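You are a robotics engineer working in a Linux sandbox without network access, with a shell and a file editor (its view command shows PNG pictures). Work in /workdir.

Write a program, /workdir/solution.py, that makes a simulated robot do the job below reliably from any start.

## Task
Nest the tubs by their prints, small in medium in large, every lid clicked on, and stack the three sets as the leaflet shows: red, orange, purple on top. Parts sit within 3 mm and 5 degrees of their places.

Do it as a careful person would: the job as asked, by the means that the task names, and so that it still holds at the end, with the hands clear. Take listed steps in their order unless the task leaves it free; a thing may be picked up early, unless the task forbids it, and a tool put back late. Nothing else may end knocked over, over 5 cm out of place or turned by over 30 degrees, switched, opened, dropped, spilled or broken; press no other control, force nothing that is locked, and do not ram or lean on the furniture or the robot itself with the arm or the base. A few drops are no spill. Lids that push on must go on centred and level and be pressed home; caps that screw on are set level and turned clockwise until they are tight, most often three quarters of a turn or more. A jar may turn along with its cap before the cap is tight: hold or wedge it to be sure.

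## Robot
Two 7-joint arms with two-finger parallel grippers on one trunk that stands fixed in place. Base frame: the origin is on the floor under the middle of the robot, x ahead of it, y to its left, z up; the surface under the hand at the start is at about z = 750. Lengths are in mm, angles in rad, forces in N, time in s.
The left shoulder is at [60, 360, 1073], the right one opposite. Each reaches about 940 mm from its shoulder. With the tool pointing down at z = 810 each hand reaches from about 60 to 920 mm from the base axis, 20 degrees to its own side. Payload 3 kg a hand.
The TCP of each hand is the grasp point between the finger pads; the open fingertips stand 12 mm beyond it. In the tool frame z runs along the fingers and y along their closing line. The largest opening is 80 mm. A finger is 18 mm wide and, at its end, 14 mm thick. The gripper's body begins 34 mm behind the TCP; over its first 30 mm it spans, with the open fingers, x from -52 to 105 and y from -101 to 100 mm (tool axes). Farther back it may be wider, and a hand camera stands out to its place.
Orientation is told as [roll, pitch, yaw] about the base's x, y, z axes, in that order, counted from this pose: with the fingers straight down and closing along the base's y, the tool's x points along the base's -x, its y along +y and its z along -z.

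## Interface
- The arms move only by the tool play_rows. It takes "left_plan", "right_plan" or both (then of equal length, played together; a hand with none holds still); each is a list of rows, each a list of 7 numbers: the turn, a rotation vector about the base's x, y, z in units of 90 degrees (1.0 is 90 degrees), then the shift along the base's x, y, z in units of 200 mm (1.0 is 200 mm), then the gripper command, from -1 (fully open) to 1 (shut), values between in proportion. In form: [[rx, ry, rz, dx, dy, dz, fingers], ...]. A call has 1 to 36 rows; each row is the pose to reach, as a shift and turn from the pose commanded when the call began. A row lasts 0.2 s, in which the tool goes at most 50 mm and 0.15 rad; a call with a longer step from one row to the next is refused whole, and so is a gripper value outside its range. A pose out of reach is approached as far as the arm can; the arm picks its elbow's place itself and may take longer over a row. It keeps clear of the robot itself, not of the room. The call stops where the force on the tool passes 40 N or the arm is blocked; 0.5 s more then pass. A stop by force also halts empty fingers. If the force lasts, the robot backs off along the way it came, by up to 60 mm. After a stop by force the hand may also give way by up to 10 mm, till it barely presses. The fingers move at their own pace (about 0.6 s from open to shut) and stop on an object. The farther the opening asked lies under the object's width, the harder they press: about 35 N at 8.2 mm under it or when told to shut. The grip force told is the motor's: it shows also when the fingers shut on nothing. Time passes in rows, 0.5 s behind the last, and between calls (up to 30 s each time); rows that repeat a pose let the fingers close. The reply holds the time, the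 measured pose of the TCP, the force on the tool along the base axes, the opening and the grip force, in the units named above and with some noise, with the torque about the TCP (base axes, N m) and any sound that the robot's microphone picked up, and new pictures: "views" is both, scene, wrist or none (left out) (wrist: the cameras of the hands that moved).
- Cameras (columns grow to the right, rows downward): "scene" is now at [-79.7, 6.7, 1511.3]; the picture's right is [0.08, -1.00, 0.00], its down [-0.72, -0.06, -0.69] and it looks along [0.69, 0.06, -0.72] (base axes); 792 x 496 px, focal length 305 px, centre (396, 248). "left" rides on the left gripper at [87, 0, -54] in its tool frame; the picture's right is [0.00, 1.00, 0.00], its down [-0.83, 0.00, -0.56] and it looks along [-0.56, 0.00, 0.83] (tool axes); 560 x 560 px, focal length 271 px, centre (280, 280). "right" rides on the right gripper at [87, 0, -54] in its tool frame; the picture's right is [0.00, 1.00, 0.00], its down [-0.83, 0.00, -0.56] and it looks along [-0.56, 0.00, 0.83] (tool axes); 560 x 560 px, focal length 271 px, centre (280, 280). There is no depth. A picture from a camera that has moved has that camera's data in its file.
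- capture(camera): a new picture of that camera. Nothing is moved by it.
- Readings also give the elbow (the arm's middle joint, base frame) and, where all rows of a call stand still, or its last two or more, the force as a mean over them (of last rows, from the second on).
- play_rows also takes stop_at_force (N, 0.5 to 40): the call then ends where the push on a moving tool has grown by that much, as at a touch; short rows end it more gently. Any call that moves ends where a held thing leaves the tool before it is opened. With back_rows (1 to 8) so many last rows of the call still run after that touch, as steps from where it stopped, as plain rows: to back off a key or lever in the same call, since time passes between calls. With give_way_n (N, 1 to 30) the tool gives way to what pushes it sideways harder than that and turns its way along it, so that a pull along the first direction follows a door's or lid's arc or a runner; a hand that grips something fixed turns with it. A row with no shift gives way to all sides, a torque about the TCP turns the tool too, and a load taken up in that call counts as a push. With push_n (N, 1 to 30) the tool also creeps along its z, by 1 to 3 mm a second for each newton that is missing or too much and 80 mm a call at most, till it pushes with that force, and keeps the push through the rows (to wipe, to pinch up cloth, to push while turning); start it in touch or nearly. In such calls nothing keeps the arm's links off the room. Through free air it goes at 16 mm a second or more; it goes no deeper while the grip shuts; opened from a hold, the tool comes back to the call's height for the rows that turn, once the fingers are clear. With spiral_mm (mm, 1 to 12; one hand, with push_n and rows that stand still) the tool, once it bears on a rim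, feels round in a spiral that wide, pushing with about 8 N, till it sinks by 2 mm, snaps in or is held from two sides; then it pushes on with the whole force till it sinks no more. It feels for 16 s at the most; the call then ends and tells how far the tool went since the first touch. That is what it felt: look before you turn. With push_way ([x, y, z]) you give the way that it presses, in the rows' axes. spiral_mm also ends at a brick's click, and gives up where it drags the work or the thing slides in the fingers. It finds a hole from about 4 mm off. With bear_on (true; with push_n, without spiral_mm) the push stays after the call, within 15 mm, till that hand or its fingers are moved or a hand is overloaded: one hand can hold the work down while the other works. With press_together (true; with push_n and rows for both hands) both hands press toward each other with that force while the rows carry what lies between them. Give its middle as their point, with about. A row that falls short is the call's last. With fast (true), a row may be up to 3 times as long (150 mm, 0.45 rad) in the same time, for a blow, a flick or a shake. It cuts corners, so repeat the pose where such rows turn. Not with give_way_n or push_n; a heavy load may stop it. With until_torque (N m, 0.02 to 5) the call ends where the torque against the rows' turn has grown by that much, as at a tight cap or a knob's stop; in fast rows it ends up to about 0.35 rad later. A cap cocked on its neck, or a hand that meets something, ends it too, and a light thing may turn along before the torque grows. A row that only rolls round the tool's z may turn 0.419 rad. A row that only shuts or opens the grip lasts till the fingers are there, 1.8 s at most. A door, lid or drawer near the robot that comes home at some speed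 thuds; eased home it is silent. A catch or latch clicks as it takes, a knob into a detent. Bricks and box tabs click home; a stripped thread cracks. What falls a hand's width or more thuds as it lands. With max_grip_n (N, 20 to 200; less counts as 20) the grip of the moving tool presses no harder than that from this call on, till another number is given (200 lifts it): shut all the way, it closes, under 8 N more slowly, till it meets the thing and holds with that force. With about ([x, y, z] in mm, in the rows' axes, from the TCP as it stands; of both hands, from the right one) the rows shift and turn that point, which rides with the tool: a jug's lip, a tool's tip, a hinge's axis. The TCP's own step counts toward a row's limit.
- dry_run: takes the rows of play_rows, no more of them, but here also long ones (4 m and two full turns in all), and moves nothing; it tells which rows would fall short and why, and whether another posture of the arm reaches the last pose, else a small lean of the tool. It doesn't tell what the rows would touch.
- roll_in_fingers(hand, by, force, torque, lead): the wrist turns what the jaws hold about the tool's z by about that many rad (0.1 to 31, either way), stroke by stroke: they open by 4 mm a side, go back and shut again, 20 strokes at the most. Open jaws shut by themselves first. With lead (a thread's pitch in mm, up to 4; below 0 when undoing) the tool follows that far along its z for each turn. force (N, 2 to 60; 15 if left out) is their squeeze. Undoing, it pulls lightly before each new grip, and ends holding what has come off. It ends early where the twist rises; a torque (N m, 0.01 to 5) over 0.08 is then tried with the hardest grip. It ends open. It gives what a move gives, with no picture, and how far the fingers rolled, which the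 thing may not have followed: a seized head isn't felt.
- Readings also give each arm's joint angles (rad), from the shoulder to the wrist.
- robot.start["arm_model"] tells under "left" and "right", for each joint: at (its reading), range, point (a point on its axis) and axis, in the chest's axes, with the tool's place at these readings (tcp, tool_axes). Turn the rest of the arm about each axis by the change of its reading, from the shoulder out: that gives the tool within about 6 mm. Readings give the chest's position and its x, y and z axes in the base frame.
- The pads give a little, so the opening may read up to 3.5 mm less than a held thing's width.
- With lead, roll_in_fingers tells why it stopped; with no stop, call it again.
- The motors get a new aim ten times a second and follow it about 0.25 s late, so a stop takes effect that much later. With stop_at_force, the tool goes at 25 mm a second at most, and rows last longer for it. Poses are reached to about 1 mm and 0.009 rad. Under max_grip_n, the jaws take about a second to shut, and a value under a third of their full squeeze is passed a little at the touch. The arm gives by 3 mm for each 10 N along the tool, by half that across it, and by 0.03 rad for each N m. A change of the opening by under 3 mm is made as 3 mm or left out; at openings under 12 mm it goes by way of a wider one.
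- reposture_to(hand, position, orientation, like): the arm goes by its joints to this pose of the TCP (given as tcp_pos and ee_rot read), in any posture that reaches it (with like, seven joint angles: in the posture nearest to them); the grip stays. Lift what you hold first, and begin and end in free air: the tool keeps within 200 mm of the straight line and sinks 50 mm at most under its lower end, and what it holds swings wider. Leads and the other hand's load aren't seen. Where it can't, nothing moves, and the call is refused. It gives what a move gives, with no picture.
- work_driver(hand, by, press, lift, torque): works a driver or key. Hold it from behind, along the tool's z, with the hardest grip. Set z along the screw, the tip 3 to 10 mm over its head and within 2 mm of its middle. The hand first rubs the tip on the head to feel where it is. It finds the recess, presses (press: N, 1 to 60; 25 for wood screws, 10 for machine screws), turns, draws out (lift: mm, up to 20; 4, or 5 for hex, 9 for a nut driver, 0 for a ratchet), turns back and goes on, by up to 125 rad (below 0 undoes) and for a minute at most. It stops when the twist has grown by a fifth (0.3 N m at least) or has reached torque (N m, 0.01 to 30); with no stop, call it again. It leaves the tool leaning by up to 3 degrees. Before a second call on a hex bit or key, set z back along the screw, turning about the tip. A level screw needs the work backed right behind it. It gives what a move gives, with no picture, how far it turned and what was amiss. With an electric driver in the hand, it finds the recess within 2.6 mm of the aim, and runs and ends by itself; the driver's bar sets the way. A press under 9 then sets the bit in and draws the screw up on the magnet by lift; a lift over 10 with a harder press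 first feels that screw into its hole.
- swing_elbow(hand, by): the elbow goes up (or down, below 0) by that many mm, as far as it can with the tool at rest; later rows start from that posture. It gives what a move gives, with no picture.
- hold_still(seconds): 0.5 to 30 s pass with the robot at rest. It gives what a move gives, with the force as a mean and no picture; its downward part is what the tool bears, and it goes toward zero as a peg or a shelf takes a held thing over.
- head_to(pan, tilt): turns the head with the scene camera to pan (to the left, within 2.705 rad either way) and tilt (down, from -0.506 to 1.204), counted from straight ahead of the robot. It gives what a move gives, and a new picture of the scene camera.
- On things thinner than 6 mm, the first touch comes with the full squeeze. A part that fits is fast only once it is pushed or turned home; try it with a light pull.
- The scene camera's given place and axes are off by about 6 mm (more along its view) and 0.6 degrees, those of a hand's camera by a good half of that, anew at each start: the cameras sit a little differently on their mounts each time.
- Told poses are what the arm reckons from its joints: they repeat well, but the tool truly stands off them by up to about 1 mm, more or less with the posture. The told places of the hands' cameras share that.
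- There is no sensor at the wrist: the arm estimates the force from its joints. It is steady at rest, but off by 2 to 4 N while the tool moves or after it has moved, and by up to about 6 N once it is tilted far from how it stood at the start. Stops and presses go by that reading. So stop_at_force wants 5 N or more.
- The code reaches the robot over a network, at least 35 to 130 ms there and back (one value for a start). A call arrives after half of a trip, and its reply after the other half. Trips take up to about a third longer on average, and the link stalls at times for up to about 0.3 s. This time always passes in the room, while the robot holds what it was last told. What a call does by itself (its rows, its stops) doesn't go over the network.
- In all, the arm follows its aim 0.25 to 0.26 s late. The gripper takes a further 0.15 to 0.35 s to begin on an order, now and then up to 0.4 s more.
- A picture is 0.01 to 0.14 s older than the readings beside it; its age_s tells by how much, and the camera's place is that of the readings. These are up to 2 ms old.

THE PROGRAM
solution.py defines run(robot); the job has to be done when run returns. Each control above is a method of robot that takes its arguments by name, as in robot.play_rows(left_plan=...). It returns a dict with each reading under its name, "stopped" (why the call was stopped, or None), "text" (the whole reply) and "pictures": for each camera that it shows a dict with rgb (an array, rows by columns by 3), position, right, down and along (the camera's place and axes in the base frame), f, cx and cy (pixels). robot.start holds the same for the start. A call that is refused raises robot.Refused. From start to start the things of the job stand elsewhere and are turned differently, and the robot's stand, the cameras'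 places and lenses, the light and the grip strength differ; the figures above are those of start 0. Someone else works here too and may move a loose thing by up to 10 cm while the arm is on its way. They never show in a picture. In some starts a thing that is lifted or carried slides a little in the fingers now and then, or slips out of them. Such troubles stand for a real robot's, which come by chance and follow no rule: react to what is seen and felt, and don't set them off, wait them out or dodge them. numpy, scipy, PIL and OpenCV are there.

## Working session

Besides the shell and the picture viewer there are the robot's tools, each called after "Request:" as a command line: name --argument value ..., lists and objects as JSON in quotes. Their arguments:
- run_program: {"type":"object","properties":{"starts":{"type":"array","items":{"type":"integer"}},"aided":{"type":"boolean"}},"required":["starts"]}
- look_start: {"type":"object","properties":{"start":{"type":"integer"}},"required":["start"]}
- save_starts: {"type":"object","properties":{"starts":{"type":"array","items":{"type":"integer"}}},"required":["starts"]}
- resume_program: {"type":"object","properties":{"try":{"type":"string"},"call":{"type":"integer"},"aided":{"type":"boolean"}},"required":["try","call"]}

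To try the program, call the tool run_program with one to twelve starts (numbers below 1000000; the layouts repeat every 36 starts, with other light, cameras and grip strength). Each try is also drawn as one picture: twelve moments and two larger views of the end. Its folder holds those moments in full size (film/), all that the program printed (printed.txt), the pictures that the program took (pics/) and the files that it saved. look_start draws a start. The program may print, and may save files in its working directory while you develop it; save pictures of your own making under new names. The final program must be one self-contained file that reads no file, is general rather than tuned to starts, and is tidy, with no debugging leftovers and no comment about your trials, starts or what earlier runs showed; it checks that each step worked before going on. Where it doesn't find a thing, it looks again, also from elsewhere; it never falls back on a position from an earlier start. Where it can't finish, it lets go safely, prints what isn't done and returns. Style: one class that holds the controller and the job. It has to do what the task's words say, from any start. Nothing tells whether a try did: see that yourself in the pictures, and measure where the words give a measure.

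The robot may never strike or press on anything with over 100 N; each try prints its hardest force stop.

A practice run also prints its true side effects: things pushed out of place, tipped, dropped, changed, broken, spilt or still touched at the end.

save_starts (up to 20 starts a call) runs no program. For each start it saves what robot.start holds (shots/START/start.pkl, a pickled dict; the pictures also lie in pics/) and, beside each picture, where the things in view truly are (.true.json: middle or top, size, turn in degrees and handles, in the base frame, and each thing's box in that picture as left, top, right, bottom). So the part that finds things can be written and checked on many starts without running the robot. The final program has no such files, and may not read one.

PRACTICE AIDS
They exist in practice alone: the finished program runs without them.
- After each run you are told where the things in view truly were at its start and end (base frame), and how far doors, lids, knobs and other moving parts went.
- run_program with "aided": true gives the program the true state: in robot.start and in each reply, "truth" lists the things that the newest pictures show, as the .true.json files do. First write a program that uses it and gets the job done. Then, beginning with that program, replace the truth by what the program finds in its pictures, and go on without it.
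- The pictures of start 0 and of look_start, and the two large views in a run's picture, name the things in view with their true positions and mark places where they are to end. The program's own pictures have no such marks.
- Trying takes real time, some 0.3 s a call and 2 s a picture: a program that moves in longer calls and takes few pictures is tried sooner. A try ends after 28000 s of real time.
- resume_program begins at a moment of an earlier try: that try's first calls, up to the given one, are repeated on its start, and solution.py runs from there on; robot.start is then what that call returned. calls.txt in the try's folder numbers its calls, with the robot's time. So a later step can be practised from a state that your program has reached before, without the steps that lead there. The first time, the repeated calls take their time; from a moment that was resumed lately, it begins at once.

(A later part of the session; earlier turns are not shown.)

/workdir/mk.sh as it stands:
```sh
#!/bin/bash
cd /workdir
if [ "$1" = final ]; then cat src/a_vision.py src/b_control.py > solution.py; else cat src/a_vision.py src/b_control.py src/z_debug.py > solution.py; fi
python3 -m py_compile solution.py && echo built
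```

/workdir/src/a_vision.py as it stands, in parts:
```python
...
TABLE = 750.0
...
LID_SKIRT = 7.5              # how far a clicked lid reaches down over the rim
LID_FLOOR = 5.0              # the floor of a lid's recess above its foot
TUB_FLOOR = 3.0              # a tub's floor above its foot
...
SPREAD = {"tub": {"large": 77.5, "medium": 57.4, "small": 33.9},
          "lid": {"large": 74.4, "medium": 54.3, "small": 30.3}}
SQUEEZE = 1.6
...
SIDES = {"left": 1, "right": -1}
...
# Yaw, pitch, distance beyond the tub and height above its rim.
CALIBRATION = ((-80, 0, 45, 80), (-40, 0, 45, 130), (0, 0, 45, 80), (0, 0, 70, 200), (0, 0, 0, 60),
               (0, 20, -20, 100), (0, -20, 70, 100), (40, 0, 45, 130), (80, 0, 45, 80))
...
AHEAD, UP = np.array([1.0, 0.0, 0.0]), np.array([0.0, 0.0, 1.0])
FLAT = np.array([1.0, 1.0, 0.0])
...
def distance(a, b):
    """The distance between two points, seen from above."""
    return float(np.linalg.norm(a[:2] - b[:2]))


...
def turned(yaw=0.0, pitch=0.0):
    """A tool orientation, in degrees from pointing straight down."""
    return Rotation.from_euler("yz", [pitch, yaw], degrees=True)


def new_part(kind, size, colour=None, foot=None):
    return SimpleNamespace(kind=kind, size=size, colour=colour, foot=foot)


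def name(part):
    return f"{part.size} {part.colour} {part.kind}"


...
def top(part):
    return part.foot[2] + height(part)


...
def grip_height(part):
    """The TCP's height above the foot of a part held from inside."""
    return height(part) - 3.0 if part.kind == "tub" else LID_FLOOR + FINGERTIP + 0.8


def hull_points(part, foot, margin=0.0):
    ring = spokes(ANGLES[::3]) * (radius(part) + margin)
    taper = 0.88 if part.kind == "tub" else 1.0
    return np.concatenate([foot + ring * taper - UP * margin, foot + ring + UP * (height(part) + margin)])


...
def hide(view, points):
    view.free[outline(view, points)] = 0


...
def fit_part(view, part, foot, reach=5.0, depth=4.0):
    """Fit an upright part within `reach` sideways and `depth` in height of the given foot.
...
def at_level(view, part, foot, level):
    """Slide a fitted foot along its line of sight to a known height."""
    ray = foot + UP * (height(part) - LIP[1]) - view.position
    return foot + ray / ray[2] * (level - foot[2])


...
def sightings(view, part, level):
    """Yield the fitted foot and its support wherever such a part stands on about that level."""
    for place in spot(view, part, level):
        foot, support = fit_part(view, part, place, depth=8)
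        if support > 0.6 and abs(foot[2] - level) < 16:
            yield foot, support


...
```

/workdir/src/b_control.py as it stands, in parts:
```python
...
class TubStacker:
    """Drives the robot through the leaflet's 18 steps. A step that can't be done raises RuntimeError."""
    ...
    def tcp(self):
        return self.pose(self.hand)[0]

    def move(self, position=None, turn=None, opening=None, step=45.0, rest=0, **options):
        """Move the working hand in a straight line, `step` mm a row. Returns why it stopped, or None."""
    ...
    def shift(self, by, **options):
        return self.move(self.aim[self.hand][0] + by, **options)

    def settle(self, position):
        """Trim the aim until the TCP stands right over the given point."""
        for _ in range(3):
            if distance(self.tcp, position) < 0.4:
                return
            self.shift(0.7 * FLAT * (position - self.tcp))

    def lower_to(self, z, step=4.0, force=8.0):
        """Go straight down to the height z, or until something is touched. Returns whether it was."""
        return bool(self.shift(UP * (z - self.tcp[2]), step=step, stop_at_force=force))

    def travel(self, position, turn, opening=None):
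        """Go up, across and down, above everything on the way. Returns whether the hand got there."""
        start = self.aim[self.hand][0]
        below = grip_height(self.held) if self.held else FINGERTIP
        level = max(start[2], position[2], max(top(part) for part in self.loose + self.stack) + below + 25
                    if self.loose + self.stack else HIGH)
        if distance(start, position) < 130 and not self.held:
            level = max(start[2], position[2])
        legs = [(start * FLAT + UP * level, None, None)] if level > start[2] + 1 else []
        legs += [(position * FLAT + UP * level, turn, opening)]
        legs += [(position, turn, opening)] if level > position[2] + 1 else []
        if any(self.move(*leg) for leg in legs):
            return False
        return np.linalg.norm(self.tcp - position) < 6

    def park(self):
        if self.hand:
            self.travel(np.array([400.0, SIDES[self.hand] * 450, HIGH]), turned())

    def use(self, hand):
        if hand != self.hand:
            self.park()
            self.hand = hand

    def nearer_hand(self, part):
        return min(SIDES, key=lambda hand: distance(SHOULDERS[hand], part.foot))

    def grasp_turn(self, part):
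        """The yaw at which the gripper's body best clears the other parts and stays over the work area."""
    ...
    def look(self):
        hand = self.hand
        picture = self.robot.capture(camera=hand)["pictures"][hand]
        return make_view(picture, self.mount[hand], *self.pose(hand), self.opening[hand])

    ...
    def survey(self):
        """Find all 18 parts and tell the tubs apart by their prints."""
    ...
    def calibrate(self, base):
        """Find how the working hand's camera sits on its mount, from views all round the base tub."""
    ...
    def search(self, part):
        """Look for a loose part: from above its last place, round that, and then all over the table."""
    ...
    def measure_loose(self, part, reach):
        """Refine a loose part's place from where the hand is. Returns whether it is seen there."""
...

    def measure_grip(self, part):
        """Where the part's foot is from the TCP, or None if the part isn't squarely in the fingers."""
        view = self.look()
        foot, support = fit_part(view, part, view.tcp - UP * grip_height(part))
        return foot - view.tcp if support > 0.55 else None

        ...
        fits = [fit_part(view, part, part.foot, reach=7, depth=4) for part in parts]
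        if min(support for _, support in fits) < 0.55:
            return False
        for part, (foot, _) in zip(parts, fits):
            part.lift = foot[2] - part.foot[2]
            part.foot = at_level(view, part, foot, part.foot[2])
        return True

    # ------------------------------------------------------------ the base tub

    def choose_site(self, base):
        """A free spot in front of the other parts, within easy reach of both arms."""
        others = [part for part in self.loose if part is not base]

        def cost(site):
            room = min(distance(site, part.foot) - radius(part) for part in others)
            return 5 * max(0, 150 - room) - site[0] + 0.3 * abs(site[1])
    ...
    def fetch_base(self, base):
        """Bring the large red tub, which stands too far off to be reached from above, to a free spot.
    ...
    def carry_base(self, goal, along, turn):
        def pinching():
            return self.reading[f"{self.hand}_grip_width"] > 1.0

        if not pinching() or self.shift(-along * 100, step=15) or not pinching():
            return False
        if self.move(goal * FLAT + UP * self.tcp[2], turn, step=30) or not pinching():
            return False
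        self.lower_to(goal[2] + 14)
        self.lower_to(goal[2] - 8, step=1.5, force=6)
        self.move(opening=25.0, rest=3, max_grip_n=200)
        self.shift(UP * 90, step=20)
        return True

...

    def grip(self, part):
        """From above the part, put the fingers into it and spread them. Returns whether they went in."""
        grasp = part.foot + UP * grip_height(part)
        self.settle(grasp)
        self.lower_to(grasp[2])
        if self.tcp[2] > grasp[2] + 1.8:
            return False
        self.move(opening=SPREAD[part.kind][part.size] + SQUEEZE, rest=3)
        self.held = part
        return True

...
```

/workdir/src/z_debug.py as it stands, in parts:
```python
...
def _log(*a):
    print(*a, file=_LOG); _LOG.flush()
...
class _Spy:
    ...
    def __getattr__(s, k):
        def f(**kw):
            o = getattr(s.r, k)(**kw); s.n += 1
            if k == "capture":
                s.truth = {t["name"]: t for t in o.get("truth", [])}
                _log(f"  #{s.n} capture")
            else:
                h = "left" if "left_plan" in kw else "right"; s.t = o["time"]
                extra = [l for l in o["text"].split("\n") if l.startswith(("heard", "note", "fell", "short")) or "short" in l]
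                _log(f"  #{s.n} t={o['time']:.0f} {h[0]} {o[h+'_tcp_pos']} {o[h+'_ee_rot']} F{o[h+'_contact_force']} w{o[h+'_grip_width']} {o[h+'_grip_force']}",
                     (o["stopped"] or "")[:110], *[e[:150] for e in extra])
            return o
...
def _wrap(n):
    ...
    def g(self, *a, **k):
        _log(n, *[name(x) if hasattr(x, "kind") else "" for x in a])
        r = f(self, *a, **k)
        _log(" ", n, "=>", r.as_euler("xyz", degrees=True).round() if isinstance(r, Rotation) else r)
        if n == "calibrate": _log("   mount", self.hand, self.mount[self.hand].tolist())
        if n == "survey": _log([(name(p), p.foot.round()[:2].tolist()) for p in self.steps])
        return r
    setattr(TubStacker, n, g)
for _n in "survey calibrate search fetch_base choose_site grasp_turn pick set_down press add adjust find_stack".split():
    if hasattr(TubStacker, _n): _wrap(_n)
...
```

View /workdir/pics/a.png

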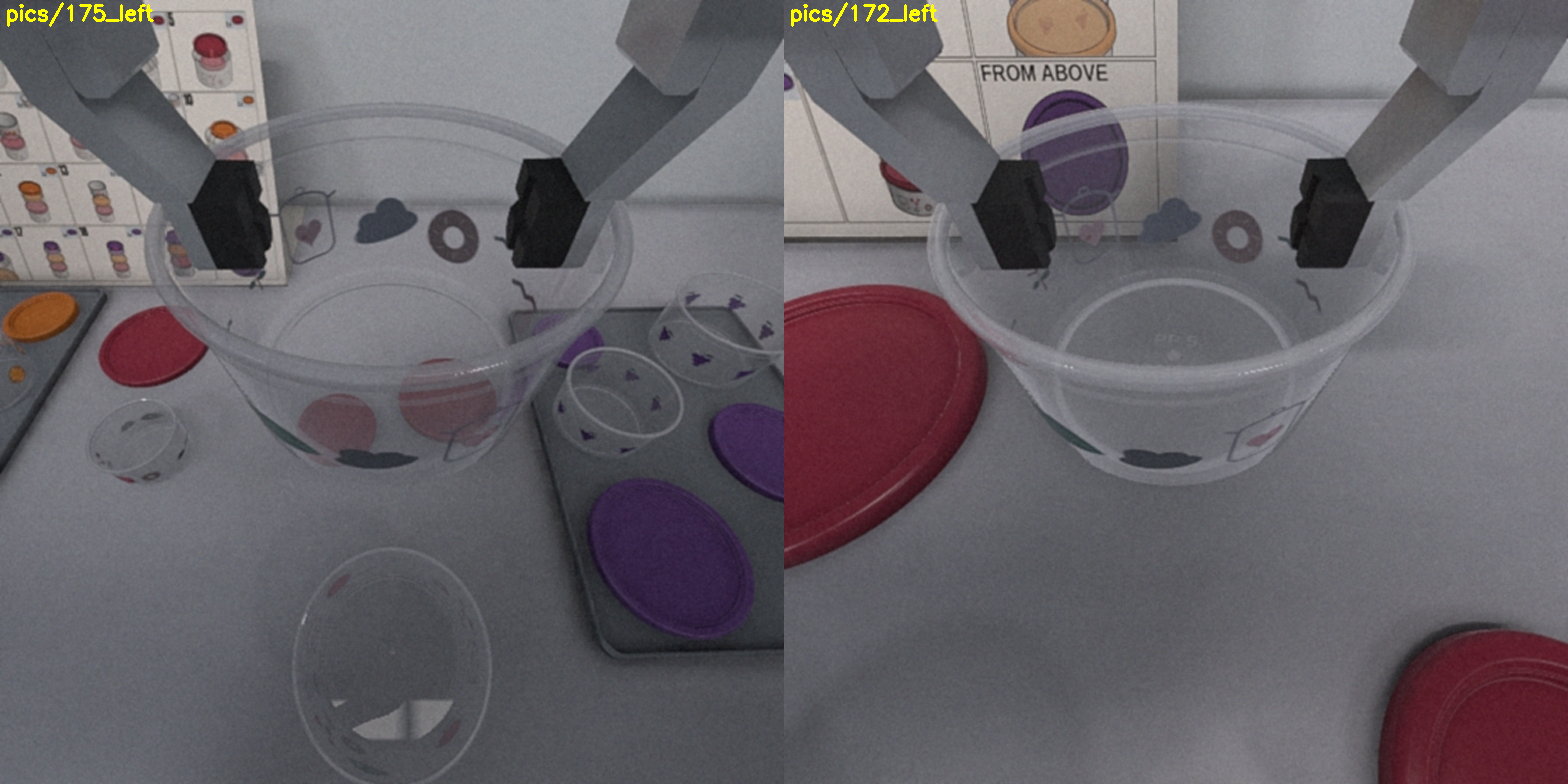

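```bash
cd /workdir && python3 - <<'EOF'
s=open('src/b_control.py').read()
a=s.index('    def settle(self, position):'); b=s.index('    def travel(')
s=s[:a]+'''    def lower_to(self, position, step=4.0, force=8.0):
        """Go down to the position, trimming off the arm's present error, or until something is
        touched. Returns whether it was."""
        error = self.tcp - self.aim[self.hand][0]
        return bool(self.move(position - 0.5 * FLAT * error, step=step, stop_at_force=force))

'''+s[b:]
a=s.index('    def measure_grip(self, part):'); b=s.index('    # ------------------------------------------------------------ the base tub')
s=s[:a]+'''    def view_stack(self, middle, summit):
        beyond, above = (80, 230) if self.held else (55, 140)
        self.travel(middle * FLAT + AHEAD * beyond + UP * (summit + above), turned())
        view = self.look()
        if self.held:
            hide(view, hull_points(self.held, view.tcp - UP * grip_height(self.held), 3.0))
        return view

    def find_stack(self, outer, summit):
        """Look down on the stack, and round about if it was moved, and update its place from that of
        its outermost top part. Returns the view."""
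        for offset in (0, 0, 75, 0, -75, 0, 0):
            view = self.view_stack(outer.foot + AHEAD * offset, summit)
            fits = [fit_part(view, outer, outer.foot, reach=7)]
            if fits[0][1] < 0.6:
                fits = [fit for fit in sightings(view, outer, outer.foot[2]) if distance(fit[0], outer.foot) < 130]
            if fits:
                moved = at_level(view, outer, fits[0][0], outer.foot[2]) - outer.foot
                for part in self.stack:
                    part.foot = part.foot + moved
                if offset == 0 and np.linalg.norm(moved) < 12:
                    return view
        raise RuntimeError("can't find the stack")

'''+s[b:]
s=s.replace('''        self.lower_to(goal[2] + 14)
        self.lower_to(goal[2] - 8, step=1.5, force=6)
''','''        self.move(goal + UP * 35, step=20)
        if not self.lower_to(goal + UP * 10):
            self.lower_to(goal - UP * 8, step=1.5, force=6)
''')
a=s.index('    def grip(self, part):')
s=s[:a]+'''    def hover(self, part):
        """Come down from above the part until the fingertips are just over it."""
        self.move(part.foot * FLAT + UP * (top(part) + 45))
        self.move(part.foot * FLAT + UP * (top(part) + 22), step=5, stop_at_force=8)

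    def grip(self, part):
        """Put the fingers into the part below them and spread them. Returns whether they went in."""
        grasp = part.foot + UP * grip_height(part)
        self.lower_to(grasp)
        if self.tcp[2] > grasp[2] + 1.8:
            return False
        self.move(opening=SPREAD[part.kind][part.size] + SQUEEZE, rest=2)
        self.held = part
        self.offset = np.array([part.foot[0] - self.tcp[0], 0, 0]) * 0
        return True

    def release(self):
        part, self.held = self.held, None
        self.move(opening=SPREAD[part.kind][part.size] - 10, rest=1)
        self.shift(UP * 22, step=8)

    def pick(self, part):
        """Pick up a loose part, wherever it is by now."""
        for _ in range(6):
            self.use(self.nearer_hand(part))
            self.travel(part.foot * FLAT + UP * (top(part) + 110), self.grasp_turn(part),
                        SPREAD[part.kind][part.size] - 14)
            if self.measure_loose(part, reach=12):
                self.hover(part)
                foot, support = fit_part(self.look(), part, part.foot, depth=0)
                if support > 0.5 and distance(foot, part.foot) < 2 and self.grip(part) and self.lift(part):
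                    return
                self.shift(UP * 80)
            self.search(part)
        raise RuntimeError(f"can't pick up the {name(part)}")

    def lift(self, part):
        """Lift the gripped part and see that it came along; if not, let go of it again."""
        if not self.shift(UP * 25, step=8):
            view = self.look()
            left_behind = fit_part(view, part, part.foot, depth=0)[1]
            foot, support = fit_part(view, part, view.tcp - UP * grip_height(part), depth=0)
            if support > max(0.25, left_behind):
                self.loose.remove(part)
                return True
        self.lower_to(part.foot + UP * grip_height(part))
        self.release()
        return False

    def member(self, kind, size, colour):
        return next(part for part in self.steps if name(part) == name(new_part(kind, size, colour)))

    def outer(self, part):
        """The widest part on top of the stack, at the time when this one is added."""
        if (part.kind, part.size) == ("tub", "large"):
            return self.steps[self.steps.index(part) - 1]
        return self.member("tub", "large", part.colour)

    def seat(self, part, clicked=False):
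        """Where the part's foot belongs. Tubs, also with their lids on, go on the stack's axis."""
        axis = FLAT * (self.stack[0].foot + self.outer(part).foot) / 2
        if part.kind == "lid":
            tub = self.member("tub", part.size, part.colour)
            return (axis if clicked else FLAT * tub.foot) + UP * (top(tub) - LID_SKIRT)
        below = self.steps[self.steps.index(part) - 1]
        return axis + UP * (below.foot[2] + (LID_FLOOR if below.kind == "lid" else TUB_FLOOR))

    def set_down(self, foot):
        """Lower the held part on to its seat. Returns how far above it the part came to rest."""
        goal = foot + UP * grip_height(self.held)
        if self.tcp[2] < goal[2] + 12 or not self.lower_to(goal + UP * 10):
            self.lower_to(goal - UP * 5, step=1.2, force=6)
        return self.tcp[2] - goal[2]

    def press(self):
        """Press the held lid, harder and harder, until it clicks; then take the load off."""
        start, unloaded = self.tcp, self.reading[f"{self.hand}_contact_force"][2]
        clicked = "snap" in self.reading["text"]
        for _ in range(16):
            if clicked or self.reading[f"{self.hand}_contact_force"][2] - unloaded > 31:
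                break
            stopped = self.shift(0.5 * FLAT * (start - self.tcp) - UP * 1.5, step=0.75)
            clicked = "snap" in self.reading["text"]
            if stopped:
                break
        self.move(start * FLAT + UP * (self.tcp[2] + 0.3), step=3)
        return clicked

    def place(self, part):
        """Set the held part on its seat, press it home if it's a lid, and let go."""
        seat = self.seat(part, part.clicked)
        rest = self.set_down(seat)
        if part.kind == "lid" and not part.clicked and rest < LID_SKIRT:
            part.clicked = self.press()
        part.foot = self.tcp * FLAT + UP * (seat[2] if part.clicked or rest < 1.5 else seat[2] + rest)
        self.release()
        return rest

    def inspect(self, part):
        """Look at a part just set on the stack. Returns whether it is there."""
        outer, summit = self.outer(part), max(top(other) for other in self.stack + [part])
        covered = (part.kind, part.size) == ("lid", "large")
        before = outer.foot
        view = self.view_stack(part.foot, summit) if covered else self.find_stack(outer, summit)
        foot, support = fit_part(view, part, part.foot + outer.foot - before, reach=10, depth=6)
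        if support < 0.6:
            return False
        part.seen = foot[2]
        part.foot = at_level(view, part, foot, part.foot[2])
        return True

    def add(self, part):
        """One step of the leaflet: pick the part, place it, and correct it until it sits right."""
        part.clicked = False
        self.pick(part)
        summit = max(top(other) for other in self.stack)
        view = self.find_stack(self.outer(part), summit)
        if part.kind == "lid" and part.size != "large":
            tub = self.member("tub", part.size, part.colour)
            foot, support = fit_part(view, tub, tub.foot)
            if support > 0.6:
                tub.foot = at_level(view, tub, foot, tub.foot[2])
        self.travel(self.seat(part) * FLAT + UP * (summit + 12 + grip_height(part)), turned())
        view = self.look()
        fit_part(view, part, view.tcp - UP * grip_height(part), depth=0)
        for _ in range(4):
            rest = self.place(part)
            if not self.inspect(part):
                raise RuntimeError(f"lost the {name(part)}")
            seat = self.seat(part, part.clicked)
            print(name(part), "rest", round(rest, 1), "clicked", part.clicked, "off", (part.foot - seat).round(1),
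                  "seen", round(part.seen - seat[2], 1))
            covered = (part.kind, part.size) == ("lid", "large")
            if part.foot[2] == seat[2] and (part.kind == "tub" or part.clicked) and (covered or distance(part.foot, seat) < 1.2):
                self.stack.append(part)
                return
            self.travel(part.foot * FLAT + UP * (max(summit, top(part)) + 45), turned(), SPREAD[part.kind][part.size] - 14)
            if self.grip(part):
                self.shift(UP * (3 if part.clicked else 7), step=3)
                self.move(seat * FLAT + UP * self.aim[self.hand][0][2], step=2)
            else:
                raise RuntimeError("can't regrip")
        raise RuntimeError(f"can't seat the {name(part)}")

    def run(self):
        try:
            self.survey()
            base = self.steps[0]
            self.fetch_base(base)
            for hand in sorted(SIDES, key=lambda hand: hand != self.hand):
                self.use(hand)
                self.calibrate(base)
            base.foot[2] = TABLE
            self.loose.remove(base)
            self.stack.append(base)
            for part in self.steps[1:]:
                self.add(part)
        except (RuntimeError, self.robot.Refused) as error:
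            print("Stopped:", error)
        self.park()


def run(robot):
    TubStacker(robot).run()
'''
s=s.replace("        self.offset = np.array([part.foot[0] - self.tcp[0], 0, 0]) * 0\n","")
open('src/b_control.py','w').write(s)
s=open('src/a_vision.py').read()
s=s.replace("(0, 0, 70, 200), (0, 0, 0, 60),","(0, 0, 70, 200), (0, 0, 0, 100),")
open('src/a_vision.py','w').write(s)
s=open('src/z_debug.py').read()
s=s.replace("press add adjust","press add inspect place")
s=s.replace("r.as_euler(\"xyz\", degrees=True).round() if isinstance(r, Rotation) else r)","r.as_euler(\"xyz\", degrees=True).round() if isinstance(r, Rotation) else '' if hasattr(r, 'grey') else r)")
s=s.replace('''_log(f"  #{s.n} capture")''','''s.p += 1; _log(f"  #{s.n} capture pic{s.p}")''').replace("s.t = 0\n","s.t = 0; s.p = 0\n")
open('src/z_debug.py','w').write(s)
EOF
./mk.sh
```

```text
built
```

Request:
run_program --starts '[0,13]' --aided true

```text
start 0: the program ran to its end; ended at 341 s after 258 calls; force stops 0; side effects: tub medium/cap is still touched; picture: runs/012_start0/film.png
truly, at the start (base frame, mm): large printed tub middle [855.0, -15.0, 784.0], turned 15.0 degrees; medium printed tub middle [696.0, 132.0, 778.0], turned -94.0 degrees; small printed tub middle [556.0, 219.0, 772.0], turned -23.0 degrees; large orange print tub middle [716.0, 561.0, 789.0], turned -90.0 degrees; medium orange print tub middle [631.0, 419.0, 783.0], turned -90.0 degrees; small orange print tub middle [485.0, 579.0, 777.0], turned -90.0 degrees; large grape print tub middle [677.0, -354.0, 789.0], turned -89.0 degrees; medium grape print tub middle [589.0, -214.0, 783.0], turned -89.0 degrees; small grape print tub middle [447.0, -377.0, 777.0], turned -89.0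 degrees; large lid middle [694.0, 266.0, 755.0], turned -94.0 degrees; medium lid middle [617.0, -66.0, 755.0], turned -94.0 degrees; small lid middle [581.0, 47.0, 755.0], turned -91.0 degrees; large orange lid middle [506.0, 433.0, 760.0], turned -90.0 degrees; medium orange lid middle [592.0, 569.0, 760.0], turned -90.0 degrees; small orange lid middle [734.0, 417.0, 760.0], turned -90.0 degrees; large purple lid middle [465.0, -231.0, 760.0], turned -89.0 degrees
truly, at the end (base frame, mm): large printed tub middle [401.0, -12.0, 784.0], turned 12.0 degrees; medium printed tub middle [400.0, -450.0, 991.0], turned -99.0 degrees; small printed tub middle [400.0, -447.0, 988.0], turned -28.0 degrees; large orange print tub middle [716.0, 561.0, 789.0], turned -90.0 degrees; medium orange print tub middle [631.0, 419.0, 783.0], turned -90.0 degrees; small orange print tub middle [485.0, 579.0, 777.0], turned -90.0 degrees; large grape print tub middle [677.0, -354.0, 789.0], turned -89.0 degrees; medium grape print tub middle [589.0, -214.0, 783.0], turned -89.0 degrees; small grape print tub middle [447.0, -377.0, 777.0], turned -89.0 degrees; large lid middle [694.0, 266.0, 755.0], turned -94.0 degrees; medium lid middle [400.0, -450.0, 1017.0], turned -23.0 degrees; small lid middle [400.0, -447.0, 1008.0], turned -95.0 degrees; large orange lid middle [506.0, 433.0, 760.0], turned -90.0 degrees; medium orange lid middle [592.0, 569.0, 760.0], turned -90.0 degrees; small orange lid middle [734.0, 417.0, 760.0], turned -90.0 degrees; large purple lid middle [465.0, -231.0, 760.0], turned -89.0 degrees
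medium red tub rest -0.1 clicked False off [-1.1 -0.4  0. ] seen -0.4
small red tub rest -0.7 clicked False off [-0.3  0.   0. ] seen -0.2
small red lid rest 2.1 clicked True off [-0.5  0.1  0. ] seen -1.0
medium red lid rest 3.7 clicked True off [-1.4 -1.6  0. ] seen -1.0
medium red lid rest 0.1 clicked True off [ 0.4 -2.3  0. ] seen -0.9
medium red lid rest 0.2 clicked True off [-1.1  1.3  0. ] seen -0.9
medium red lid rest 0.0 clicked True off [ 0.6 -2.3  0. ] seen -0.7
Stopped: can't seat the medium red lid
calls 258 time 340.8

start 13: the program ran to its end; ended at 280 s after 222 calls; force stops 0; side effects: none; picture: runs/012_start13/film.png
truly, at the start (base frame, mm): large printed tub middle [893.0, 80.0, 784.0], turned -147.0 degrees; medium printed tub middle [720.0, 238.0, 778.0], turned -90.0 degrees; small printed tub middle [579.0, 327.0, 772.0], turned -88.0 degrees; large orange print tub middle [766.0, 661.0, 789.0], turned -90.0 degrees; medium orange print tub middle [681.0, 519.0, 783.0], turned -90.0 degrees; small orange print tub middle [535.0, 679.0, 777.0], turned -90.0 degrees; large grape print tub middle [738.0, -243.0, 789.0], turned -89.0 degrees; medium grape print tub middle [649.0, -103.0, 783.0], turned -89.0 degrees; small grape print tub middle [507.0, -267.0, 777.0], turned -89.0 degrees; large lid middle [728.0, 379.0, 755.0], turned -90.0 degrees; medium lid middle [656.0, 34.0, 755.0], turned -90.0 degrees; small lid middle [598.0, 167.0, 755.0], turned -88.0 degrees; large orange lid middle [556.0, 533.0, 760.0], turned -90.0 degrees; medium orange lid middle [642.0, 669.0, 760.0], turned -90.0 degrees; small orange lid middle [784.0, 517.0, 760.0], turned -90.0 degrees; large purple lid middle [524.0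, -120.0, 760.0], turned -89.0 degrees
truly, at the end (base frame, mm): large printed tub middle [440.0, 69.0, 784.0], turned -139.0 degrees; medium printed tub middle [440.0, 69.0, 781.0], turned -90.0 degrees; small printed tub middle [582.0, 325.0, 772.0], turned -88.0 degrees; large orange print tub middle [766.0, 661.0, 789.0], turned -90.0 degrees; medium orange print tub middle [681.0, 519.0, 783.0], turned -90.0 degrees; small orange print tub middle [535.0, 679.0, 777.0], turned -90.0 degrees; large grape print tub middle [738.0, -243.0, 789.0], turned -89.0 degrees; medium grape print tub middle [649.0, -103.0, 783.0], turned -89.0 degrees; small grape print tub middle [507.0, -267.0, 777.0], turned -89.0 degrees; large lid middle [728.0, 379.0, 755.0], turned -90.0 degrees; medium lid middle [656.0, 34.0, 755.0], turned -90.0 degrees; small lid middle [598.0, 167.0, 755.0], turned -88.0 degrees; large orange lid middle [556.0, 533.0, 760.0], turned -90.0 degrees; medium orange lid middle [642.0, 669.0, 760.0], turned -90.0 degrees; small orange lid middle [784.0, 517.0, 760.0], turned -90.0 degrees; large purple lid middle [524.0, -120.0, 760.0], turned -89.0 degrees
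medium red tub rest -3.3 clicked False off [ 0.3 -0.4  0. ] seen -3.0
Stopped: can't pick up the small red tub
calls 222 time 279.8
```

```bash
cd /workdir; sed -n '/^add small red lid/,$p' runs/012_start0/log.txt | cut -c1-190 | grep -v 'capture pic'
```

```text
add small red lid
pick small red lid
grasp_turn small red lid
  grasp_turn => [0. 0. 0.]
  #151 t=205 l [578.5, 43.0, 958.3] [0.002, 0.005, -0.002] F[0.9, -1.0, 1.0] w16.6 0.1 
  #152 t=206 l [578.9, 43.0, 872.2] [0.004, 0.002, 0.0] F[2.1, -0.4, 0.3] w16.6 0.1 
     fit small red lid from [579.05  42.19 752.5 ] -> [582.04  46.57 748.87] 1.0 ('TRUE', [581.0, 47.0], [750.0, 759.0], 0)
  #154 t=207 l [581.1, 47.2, 805.1] [0.002, 0.002, 0.0] F[2.0, -0.7, -0.1] w16.6 0.1 
  #155 t=209 l [581.1, 47.6, 782.3] [0.002, 0.002, 0.0] F[-1.0, -1.9, 0.5] w16.6 0.0 
     fit small red lid from [581.46  46.54 750.  ] -> [581.62  46.72 750.  ] 1.0 ('TRUE', [581.0, 47.0], [750.0, 759.0], 0)
  #157 t=211 l [581.3, 47.3, 768.5] [0.004, 0.002, 0.0] F[1.2, 0.2, 2.2] w16.6 0.1 
  #158 t=212 l [581.3, 47.2, 768.6] [0.002, 0.002, 0.0] F[1.2, 0.0, 2.5] w30.9 0.1 
  #159 t=213 l [581.1, 47.5, 793.1] [0.004, 0.002, 0.0] F[1.8, 0.5, -0.7] w30.9 0.0 
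     fit small red lid from [581.46  46.54 750.  ] -> [585.46  46.54 750.  ] 0.0 ('TRUE', [581.0, 47.0], [775.0, 784.0], 0)
     fit small red lid from [581.1  47.5 775.3] -> [580.48  46.82 775.3 ] 0.88 ('TRUE', [581.0, 47.0], [775.0, 784.0], 0)
  pick => None
find_stack large red tub 
  #161 t=216 l [581.1, 46.6, 1048.7] [0.002, 0.002, 0.0] F[1.0, -0.1, 1.5] w30.9 0.0 
  #162 t=218 l [477.6, -8.0, 1048.4] [0.002, 0.0, 0.0] F[1.3, -0.9, -0.4] w30.9 0.1 
     fit large red tub from [398.14  -8.28 750.  ] -> [398.13  -8.56 749.8 ] 1.0 ('TRUE', [398.0, -8.0], [750.0, 818.0], 0)
  find_stack => 
     fit small red tub from [397.81  -8.51 756.  ] -> [397.44  -8.38 751.24] 0.76 ('TRUE', [398.0, -8.0], [756.0, 800.0], 0)
  #164 t=219 l [397.1, -8.4, 1048.5] [0.002, -0.002, 0.0] F[2.1, -0.4, -0.1] w30.9 0.1 
  #165 t=220 l [397.0, -7.9, 847.8] [0.003, 0.002, 0.0] F[1.9, 0.6, 1.2] w30.9 0.0 
     fit small red lid from [397.   -7.9 830. ] -> [396.58  -8.   830.  ] 0.86 ('TRUE', [397.0, -8.0], [829.0, 839.0], 0)
place small red lid
set_down 
  #167 t=222 l [397.4, -8.5, 820.3] [0.003, 0.002, 0.0] F[1.4, 0.3, 0.7] w30.9 0.1 
  #168 t=225 l [397.6, -8.9, 812.4] [0.002, 0.002, 0.0] F[2.0, 1.1, 1.9] w30.9 0.0 stopped in row 10 (left hand): the force on the tool changed by as much as was asked; the commanded pose no
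  set_down => 2.1000000000000227
press
  #169 t=226 l [397.7, -8.5, 811.9] [0.0, 0.0, 0.0] F[1.8, 2.0, 5.1] w30.8 0.0 
  #170 t=227 l [398.2, -8.4, 810.9] [0.002, 0.0, 0.0] F[1.7, 0.7, 7.9] w30.8 0.1 
  #171 t=228 l [397.9, -8.8, 810.9] [0.002, 0.0, 0.0] F[2.7, 0.8, 8.3] w30.8 0.1 
  #172 t=230 l [397.6, -9.3, 810.7] [0.0, -0.002, 0.0] F[2.7, 0.8, 13.2] w30.8 0.2 
  #173 t=231 l [398.0, -9.5, 810.5] [-0.002, -0.002, 0.0] F[2.3, 0.8, 15.9] w30.8 0.1 
  #174 t=232 l [397.8, -9.4, 809.5] [0.0, -0.002, 0.0] F[3.5, 0.5, 16.4] w30.8 0.1  heard: snap
  #175 t=233 l [397.9, -8.6, 810.1] [0.0, 0.002, 0.0] F[2.9, -1.0, 4.2] w30.8 0.1 
  press => True
  #176 t=234 l [398.0, -8.5, 810.2] [0.0, 0.0, -0.002] F[3.0, -0.8, 3.5] w20.8 0.6 
  #177 t=236 l [397.9, -8.1, 831.1] [0.002, 0.0, 0.0] F[1.9, -0.1, -1.2] w20.7 0.2 
  place => 2.1000000000000227
inspect small red lid
find_stack large red tub 
  #178 t=237 l [397.8, -8.2, 958.0] [0.0, 0.002, 0.0] F[2.2, -1.6, 0.8] w20.7 0.1 
  #179 t=238 l [452.5, -7.5, 957.8] [0.0, 0.003, -0.002] F[2.4, -0.3, 0.4] w20.7 0.1 
     fit large red tub from [398.13  -8.56 750.  ] -> [398.38  -8.41 749.72] 1.0 ('TRUE', [398.0, -8.0], [750.0, 818.0], 0)
  find_stack => 
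     fit small red lid from [398.12  -8.45 792.5 ] -> [398.    -8.3  791.52] 1.0 ('TRUE', [397.0, -8.0], [793.0, 802.0], 0)
  inspect => True
  add => None
add medium red lid
pick medium red lid
  #181 t=239 l [453.6, -8.4, 1029.5] [0.0, 0.0, -0.002] F[-0.3, -1.0, -0.8] w20.7 0.0 
  #182 t=242 l [399.7, 450.9, 1029.3] [-0.002, 0.0, -0.002] F[0.9, -0.8, -0.2] w20.7 0.1 
grasp_turn medium red lid
  grasp_turn => [  0.   0. -75.]
  #183 t=245 r [614.4, -69.1, 1029.1] [-0.003, -0.004, -1.313] F[-2.5, 0.3, -0.6] w40.0 0.1 
  #184 t=246 r [614.0, -69.6, 871.6] [-0.002, -0.003, -1.307] F[-3.6, -1.1, 0.0] w40.0 0.1 
     fit medium red lid from [614.75 -69.53 752.5 ] -> [618.3  -67.76 749.39] 0.99 ('TRUE', [617.0, -66.0], [750.0, 759.0], 0)
  #186 t=248 r [617.3, -67.0, 804.2] [-0.003, -0.003, -1.307] F[-1.1, 0.9, -0.4] w40.0 0.1 
  #187 t=249 r [617.5, -67.1, 781.6] [-0.003, -0.003, -1.305] F[-1.4, 0.4, 0.8] w40.0 0.0 
     fit medium red lid from [618.2  -67.47 750.  ] -> [618.38 -67.23 750.  ] 0.8 ('TRUE', [617.0, -66.0], [750.0, 759.0], 0)
  #189 t=251 r [618.1, -66.9, 767.9] [-0.002, -0.004, -1.307] F[-1.9, 0.4, 1.2] w40.0 0.0 
  #190 t=252 r [618.1, -66.9, 767.8] [-0.002, -0.004, -1.306] F[-1.5, 0.4, 1.2] w55.4 0.0 
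  #191 t=254 r [617.9, -67.1, 792.7] [-0.002, -0.003, -1.307] F[-2.5, -1.3, -2.6] w55.2 0.1 
     fit medium red lid from [618.2  -67.47 750.  ] -> [623.59 -72.94 750.  ] 0.0 ('TRUE', [617.0, -66.0], [775.0, 784.0], 0)
     fit medium red lid from [617.9 -67.1 774.9] -> [618.28 -67.32 774.9 ] 0.86 ('TRUE', [617.0, -66.0], [775.0, 784.0], 0)
  pick => None
find_stack large red tub 
  #193 t=256 r [617.7, -67.3, 1047.9] [-0.002, -0.003, -1.307] F[-2.8, 0.8, -0.9] w55.2 0.1 
  #194 t=259 r [478.0, -7.7, 1047.3] [-0.002, -0.005, 0.002] F[0.1, 0.0, -2.6] w55.2 0.0 
     fit large red tub from [398.35  -8.41 750.  ] -> [398.39  -9.85 749.98] 1.0 ('TRUE', [398.0, -8.0], [750.0, 818.0], 0)
  find_stack => 
     fit medium red tub from [397.28 -10.25 753.  ] -> [397.37 -10.43 751.89] 1.0 ('TRUE', [397.0, -9.0], [753.0, 809.0], 0)
  #196 t=260 r [396.7, -10.3, 1047.4] [0.0, -0.007, 0.002] F[0.1, 0.8, -0.1] w55.2 0.0 
  #197 t=262 r [397.3, -10.6, 847.9] [-0.003, -0.002, 0.002] F[-2.7, 0.3, 1.1] w55.2 0.1 
     fit medium red lid from [397.3 -10.6 830.1] -> [397.22  -9.81 830.1 ] 0.84 ('TRUE', [397.0, -9.0], [830.0, 839.0], 0)
place medium red lid
set_down 
  #199 t=264 r [396.9, -9.8, 828.9] [-0.005, -0.004, 0.004] F[-1.0, 0.2, -1.2] w55.2 0.1 
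  #200 t=266 r [397.1, -9.4, 823.0] [-0.003, -0.004, 0.004] F[-0.6, 0.7, -0.1] w55.2 0.0 stopped in row 8 (right hand): the force on the tool changed by as much as was asked; the commanded p
  set_down => 3.7000000000000455
press
  #201 t=267 r [397.4, -9.9, 823.3] [-0.003, -0.004, 0.004] F[-0.9, 1.8, 2.1] w55.2 0.1 
  #202 t=268 r [397.6, -9.8, 823.2] [-0.002, -0.004, 0.004] F[-2.0, -0.4, 7.4] w55.0 0.1 
  #203 t=269 r [396.4, -9.6, 820.3] [-0.003, -0.004, 0.004] F[-1.9, 0.8, 3.1] w55.0 0.1 
  #204 t=270 r [397.2, -9.1, 819.9] [-0.003, -0.002, 0.004] F[-3.3, -0.3, 8.5] w55.0 0.1 
  #205 t=272 r [397.7, -9.0, 819.8] [-0.002, -0.004, 0.004] F[-2.6, 0.7, 10.7] w55.0 0.1 
  #206 t=273 r [397.5, -9.0, 819.7] [-0.002, -0.005, 0.004] F[-1.5, 0.6, 12.9] w55.0 0.1 
  #207 t=274 r [397.5, -8.7, 819.4] [-0.002, -0.005, 0.004] F[-2.0, -0.1, 18.2] w55.0 0.0 
  #208 t=275 r [397.3, -9.1, 818.5] [0.0, -0.005, 0.002] F[-2.2, 0.6, 18.9] w55.0 0.0  heard: snap
  #209 t=276 r [397.1, -10.0, 819.1] [-0.004, -0.004, 0.004] F[-2.1, 1.6, 0.8] w55.0 0.1 
  press => True
  #210 t=278 r [397.1, -10.1, 819.2] [-0.002, -0.004, 0.004] F[-1.9, 1.2, -0.5] w45.1 0.1 
  #211 t=279 r [397.3, -10.4, 841.1] [-0.004, -0.004, 0.004] F[-1.5, 0.3, -2.9] w45.1 0.1 
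  place => 3.7000000000000455
inspect medium red lid
find_stack large red tub 
  #212 t=280 r [397.1, -10.4, 958.6] [-0.004, -0.004, 0.004] F[-0.6, 1.4, -1.7] w45.1 0.1 
  #213 t=282 r [453.0, -10.7, 957.7] [-0.003, 0.0, 0.0] F[-3.0, 0.7, -0.5] w45.1 0.2 
     fit large red tub from [398.39  -9.85 750.  ] -> [398.57 -13.2  750.74] 1.0 ('TRUE', [398.0, -12.0], [750.0, 818.0], 0)
  find_stack => 
     fit medium red lid from [397.4  -13.36 801.5 ] -> [397.43 -14.85 800.53] 1.0 ('TRUE', [397.0, -14.0], [802.0, 811.0], 0)
  inspect => True
  #215 t=283 r [397.1, -15.4, 958.1] [-0.001, -0.002, -0.005] F[0.9, 0.8, 0.5] w40.0 0.0 
  #216 t=284 r [397.2, -15.0, 863.4] [-0.002, 0.002, -0.004] F[0.2, 0.7, 0.4] w40.0 0.0 
  #217 t=287 r [397.1, -15.5, 819.5] [-0.004, 0.002, -0.004] F[-1.2, -0.6, -0.4] w40.0 0.1 
  #218 t=288 r [397.2, -15.5, 819.5] [-0.004, 0.002, -0.004] F[-1.2, -0.6, -0.3] w55.4 0.1 
  #219 t=289 r [397.5, -15.7, 822.4] [-0.004, 0.002, -0.005] F[-0.8, 0.3, -2.4] w55.4 0.0 
  #220 t=290 r [398.4, -14.3, 822.2] [-0.004, 0.002, -0.005] F[-1.0, -0.9, -2.7] w55.4 0.0 
place medium red lid
set_down 
  #221 t=292 r [399.0, -13.8, 819.4] [-0.004, 0.002, -0.004] F[-1.8, -0.2, 0.3] w55.2 0.1 stopped in row 5 (right hand): the force on the tool changed by as much as was asked; the commanded 
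  set_down => 0.10000000000002274
  #222 t=293 r [398.9, -13.8, 819.4] [-0.004, 0.002, -0.004] F[-2.2, 0.0, -0.4] w44.2 0.1 
  #223 t=294 r [398.7, -13.7, 840.7] [-0.004, 0.002, -0.004] F[-1.2, -0.6, -3.4] w44.2 0.0 
  place => 0.10000000000002274
inspect medium red lid
find_stack large red tub 
  #224 t=296 r [398.6, -14.3, 958.0] [-0.004, 0.002, -0.005] F[-1.2, 1.0, 0.4] w44.2 0.0 
  #225 t=297 r [453.9, -13.2, 957.4] [0.007, 0.004, 0.005] F[-1.0, -0.2, 0.2] w44.2 0.0 
     fit large red tub from [398.69 -13.21 750.  ] -> [398.49 -14.52 750.61] 1.0 ('TRUE', [398.0, -13.0], [750.0, 818.0], 0)
  find_stack => 
     fit medium red lid from [398.89 -15.11 801.5 ] -> [399.12 -16.79 800.56] 1.0 ('TRUE', [399.0, -16.0], [802.0, 811.0], 0)
  inspect => True
  #227 t=298 r [398.4, -16.6, 957.4] [0.005, -0.004, 0.002] F[0.1, -0.1, 0.2] w40.2 0.2 
  #228 t=299 r [398.5, -17.4, 862.8] [0.007, 0.0, 0.002] F[-2.0, 0.5, 0.3] w40.2 0.1 
  #229 t=302 r [399.1, -16.8, 819.3] [0.007, 0.0, 0.002] F[-1.7, 0.1, 2.4] w40.4 0.4 
  #230 t=304 r [399.1, -16.8, 819.4] [0.005, -0.002, 0.002] F[-1.6, 0.8, 1.8] w55.6 0.1 
  #231 t=304 r [398.9, -16.9, 821.8] [0.005, -0.002, 0.003] F[-1.5, 0.7, -0.5] w55.6 0.1 
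  #232 t=306 r [398.4, -14.8, 821.8] [0.005, 0.0, 0.003] F[-1.4, -0.2, -0.9] w55.6 0.0 
place medium red lid
set_down 
  #233 t=307 r [398.9, -13.8, 819.5] [0.005, -0.002, 0.002] F[-0.4, 0.3, 0.9] w55.6 0.1 stopped in row 5 (right hand): the force on the tool changed by as much as was asked; the commanded po
  set_down => 0.20000000000004547
  #234 t=308 r [398.9, -13.8, 819.5] [0.005, -0.002, 0.002] F[-0.7, 0.3, 0.6] w45.4 0.0 
  #235 t=310 r [398.8, -14.4, 841.3] [0.005, -0.002, 0.002] F[-0.5, 0.9, -1.9] w45.6 0.1 
  place => 0.20000000000004547
inspect medium red lid
find_stack large red tub 
  #236 t=311 r [397.7, -13.4, 957.1] [0.004, -0.002, 0.003] F[-0.4, -0.2, -0.9] w45.6 0.0 
  #237 t=312 r [453.2, -15.4, 957.5] [-0.002, 0.002, 0.002] F[-3.3, -0.2, -0.8] w45.6 0.1 
     fit large red tub from [398.58 -14.51 750.  ] -> [400.95 -11.7  750.69] 1.0 ('TRUE', [401.0, -11.0], [750.0, 818.0], 0)
  find_stack => 
     fit medium red lid from [401.38 -10.97 801.5 ] -> [400.15 -10.33 800.56] 1.0 ('TRUE', [399.0, -9.0], [802.0, 811.0], 0)
  inspect => True
  #239 t=314 r [399.6, -10.2, 957.8] [-0.002, 0.0, 0.002] F[-0.2, 0.3, 0.4] w40.6 0.2 
  #240 t=315 r [399.9, -10.9, 862.6] [-0.002, 0.0, 0.002] F[-0.7, -0.4, -0.2] w40.6 0.0 
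  #241 t=317 r [400.1, -10.3, 819.1] [-0.002, 0.0, 0.002] F[-2.0, 1.1, 3.4] w40.6 0.2 
  #242 t=319 r [400.1, -10.4, 819.2] [-0.002, 0.0, 0.002] F[-1.3, 0.5, 2.0] w54.9 0.1 
  #243 t=320 r [399.7, -10.4, 822.5] [-0.002, 0.0, 0.002] F[-0.8, 0.8, -1.4] w54.9 0.0 
  #244 t=321 r [400.4, -12.0, 821.8] [-0.002, 0.0, 0.002] F[-1.0, 1.6, -1.4] w54.9 0.1 
place medium red lid
set_down 
  #245 t=322 r [401.1, -11.9, 819.3] [-0.002, -0.002, 0.002] F[-1.4, 0.1, -0.1] w54.8 0.0 stopped in row 6 (right hand): the force on the tool changed by as much as was asked; the commanded 
  set_down => 0.0
  #246 t=324 r [401.1, -11.9, 819.4] [-0.002, -0.002, 0.002] F[-1.8, 0.4, -0.8] w44.9 0.5 
  #247 t=325 r [400.8, -12.5, 840.5] [-0.002, -0.002, 0.002] F[-1.4, 0.0, -3.2] w44.9 0.1 
  place => 0.0
inspect medium red lid
find_stack large red tub 
  #248 t=326 r [401.1, -12.1, 958.1] [-0.002, 0.0, 0.002] F[-0.1, 1.4, -0.4] w44.9 0.1 
  #249 t=327 r [456.0, -11.9, 957.3] [0.0, 0.005, 0.0] F[-1.2, 0.2, -0.3] w44.9 0.0 
     fit large red tub from [401.07 -11.68 750.  ] -> [401.28 -12.97 750.78] 1.0 ('TRUE', [401.0, -12.0], [750.0, 818.0], 0)
  find_stack => 
     fit medium red lid from [401.43 -13.19 801.5 ] -> [402.15 -15.3  800.78] 1.0 ('TRUE', [401.0, -15.0], [802.0, 811.0], 0)
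  inspect => True
  #251 t=329 r [401.7, -15.7, 957.9] [0.0, 0.0, 0.0] F[-2.1, 0.9, -1.2] w39.8 0.0 
  #252 t=330 r [401.8, -15.7, 862.4] [0.0, 0.002, -0.002] F[-0.5, 0.8, 0.6] w39.8 0.1 
  #253 t=333 r [402.1, -15.0, 819.5] [0.0, 0.002, 0.0] F[-2.3, 1.1, 0.7] w39.8 0.1 
  #254 t=334 r [402.2, -14.9, 819.5] [0.002, 0.002, 0.0] F[-2.0, 1.2, 0.6] w55.0 0.1 
  #255 t=335 r [402.0, -14.9, 821.2] [0.0, 0.002, 0.0] F[-2.3, 1.1, -1.8] w55.0 0.0 
  #256 t=336 r [400.9, -13.7, 821.5] [0.0, 0.002, 0.0] F[-1.6, 0.5, -0.8] w55.0 0.1 
  #257 t=338 r [400.7, -13.0, 1030.3] [0.002, 0.0, 0.0] F[-0.8, -0.2, -3.1] w55.0 0.0 
  #258 t=341 r [399.5, -450.5, 1029.3] [0.005, 0.002, 0.002] F[-1.3, 3.1, -1.0] w55.0 0.1 
```

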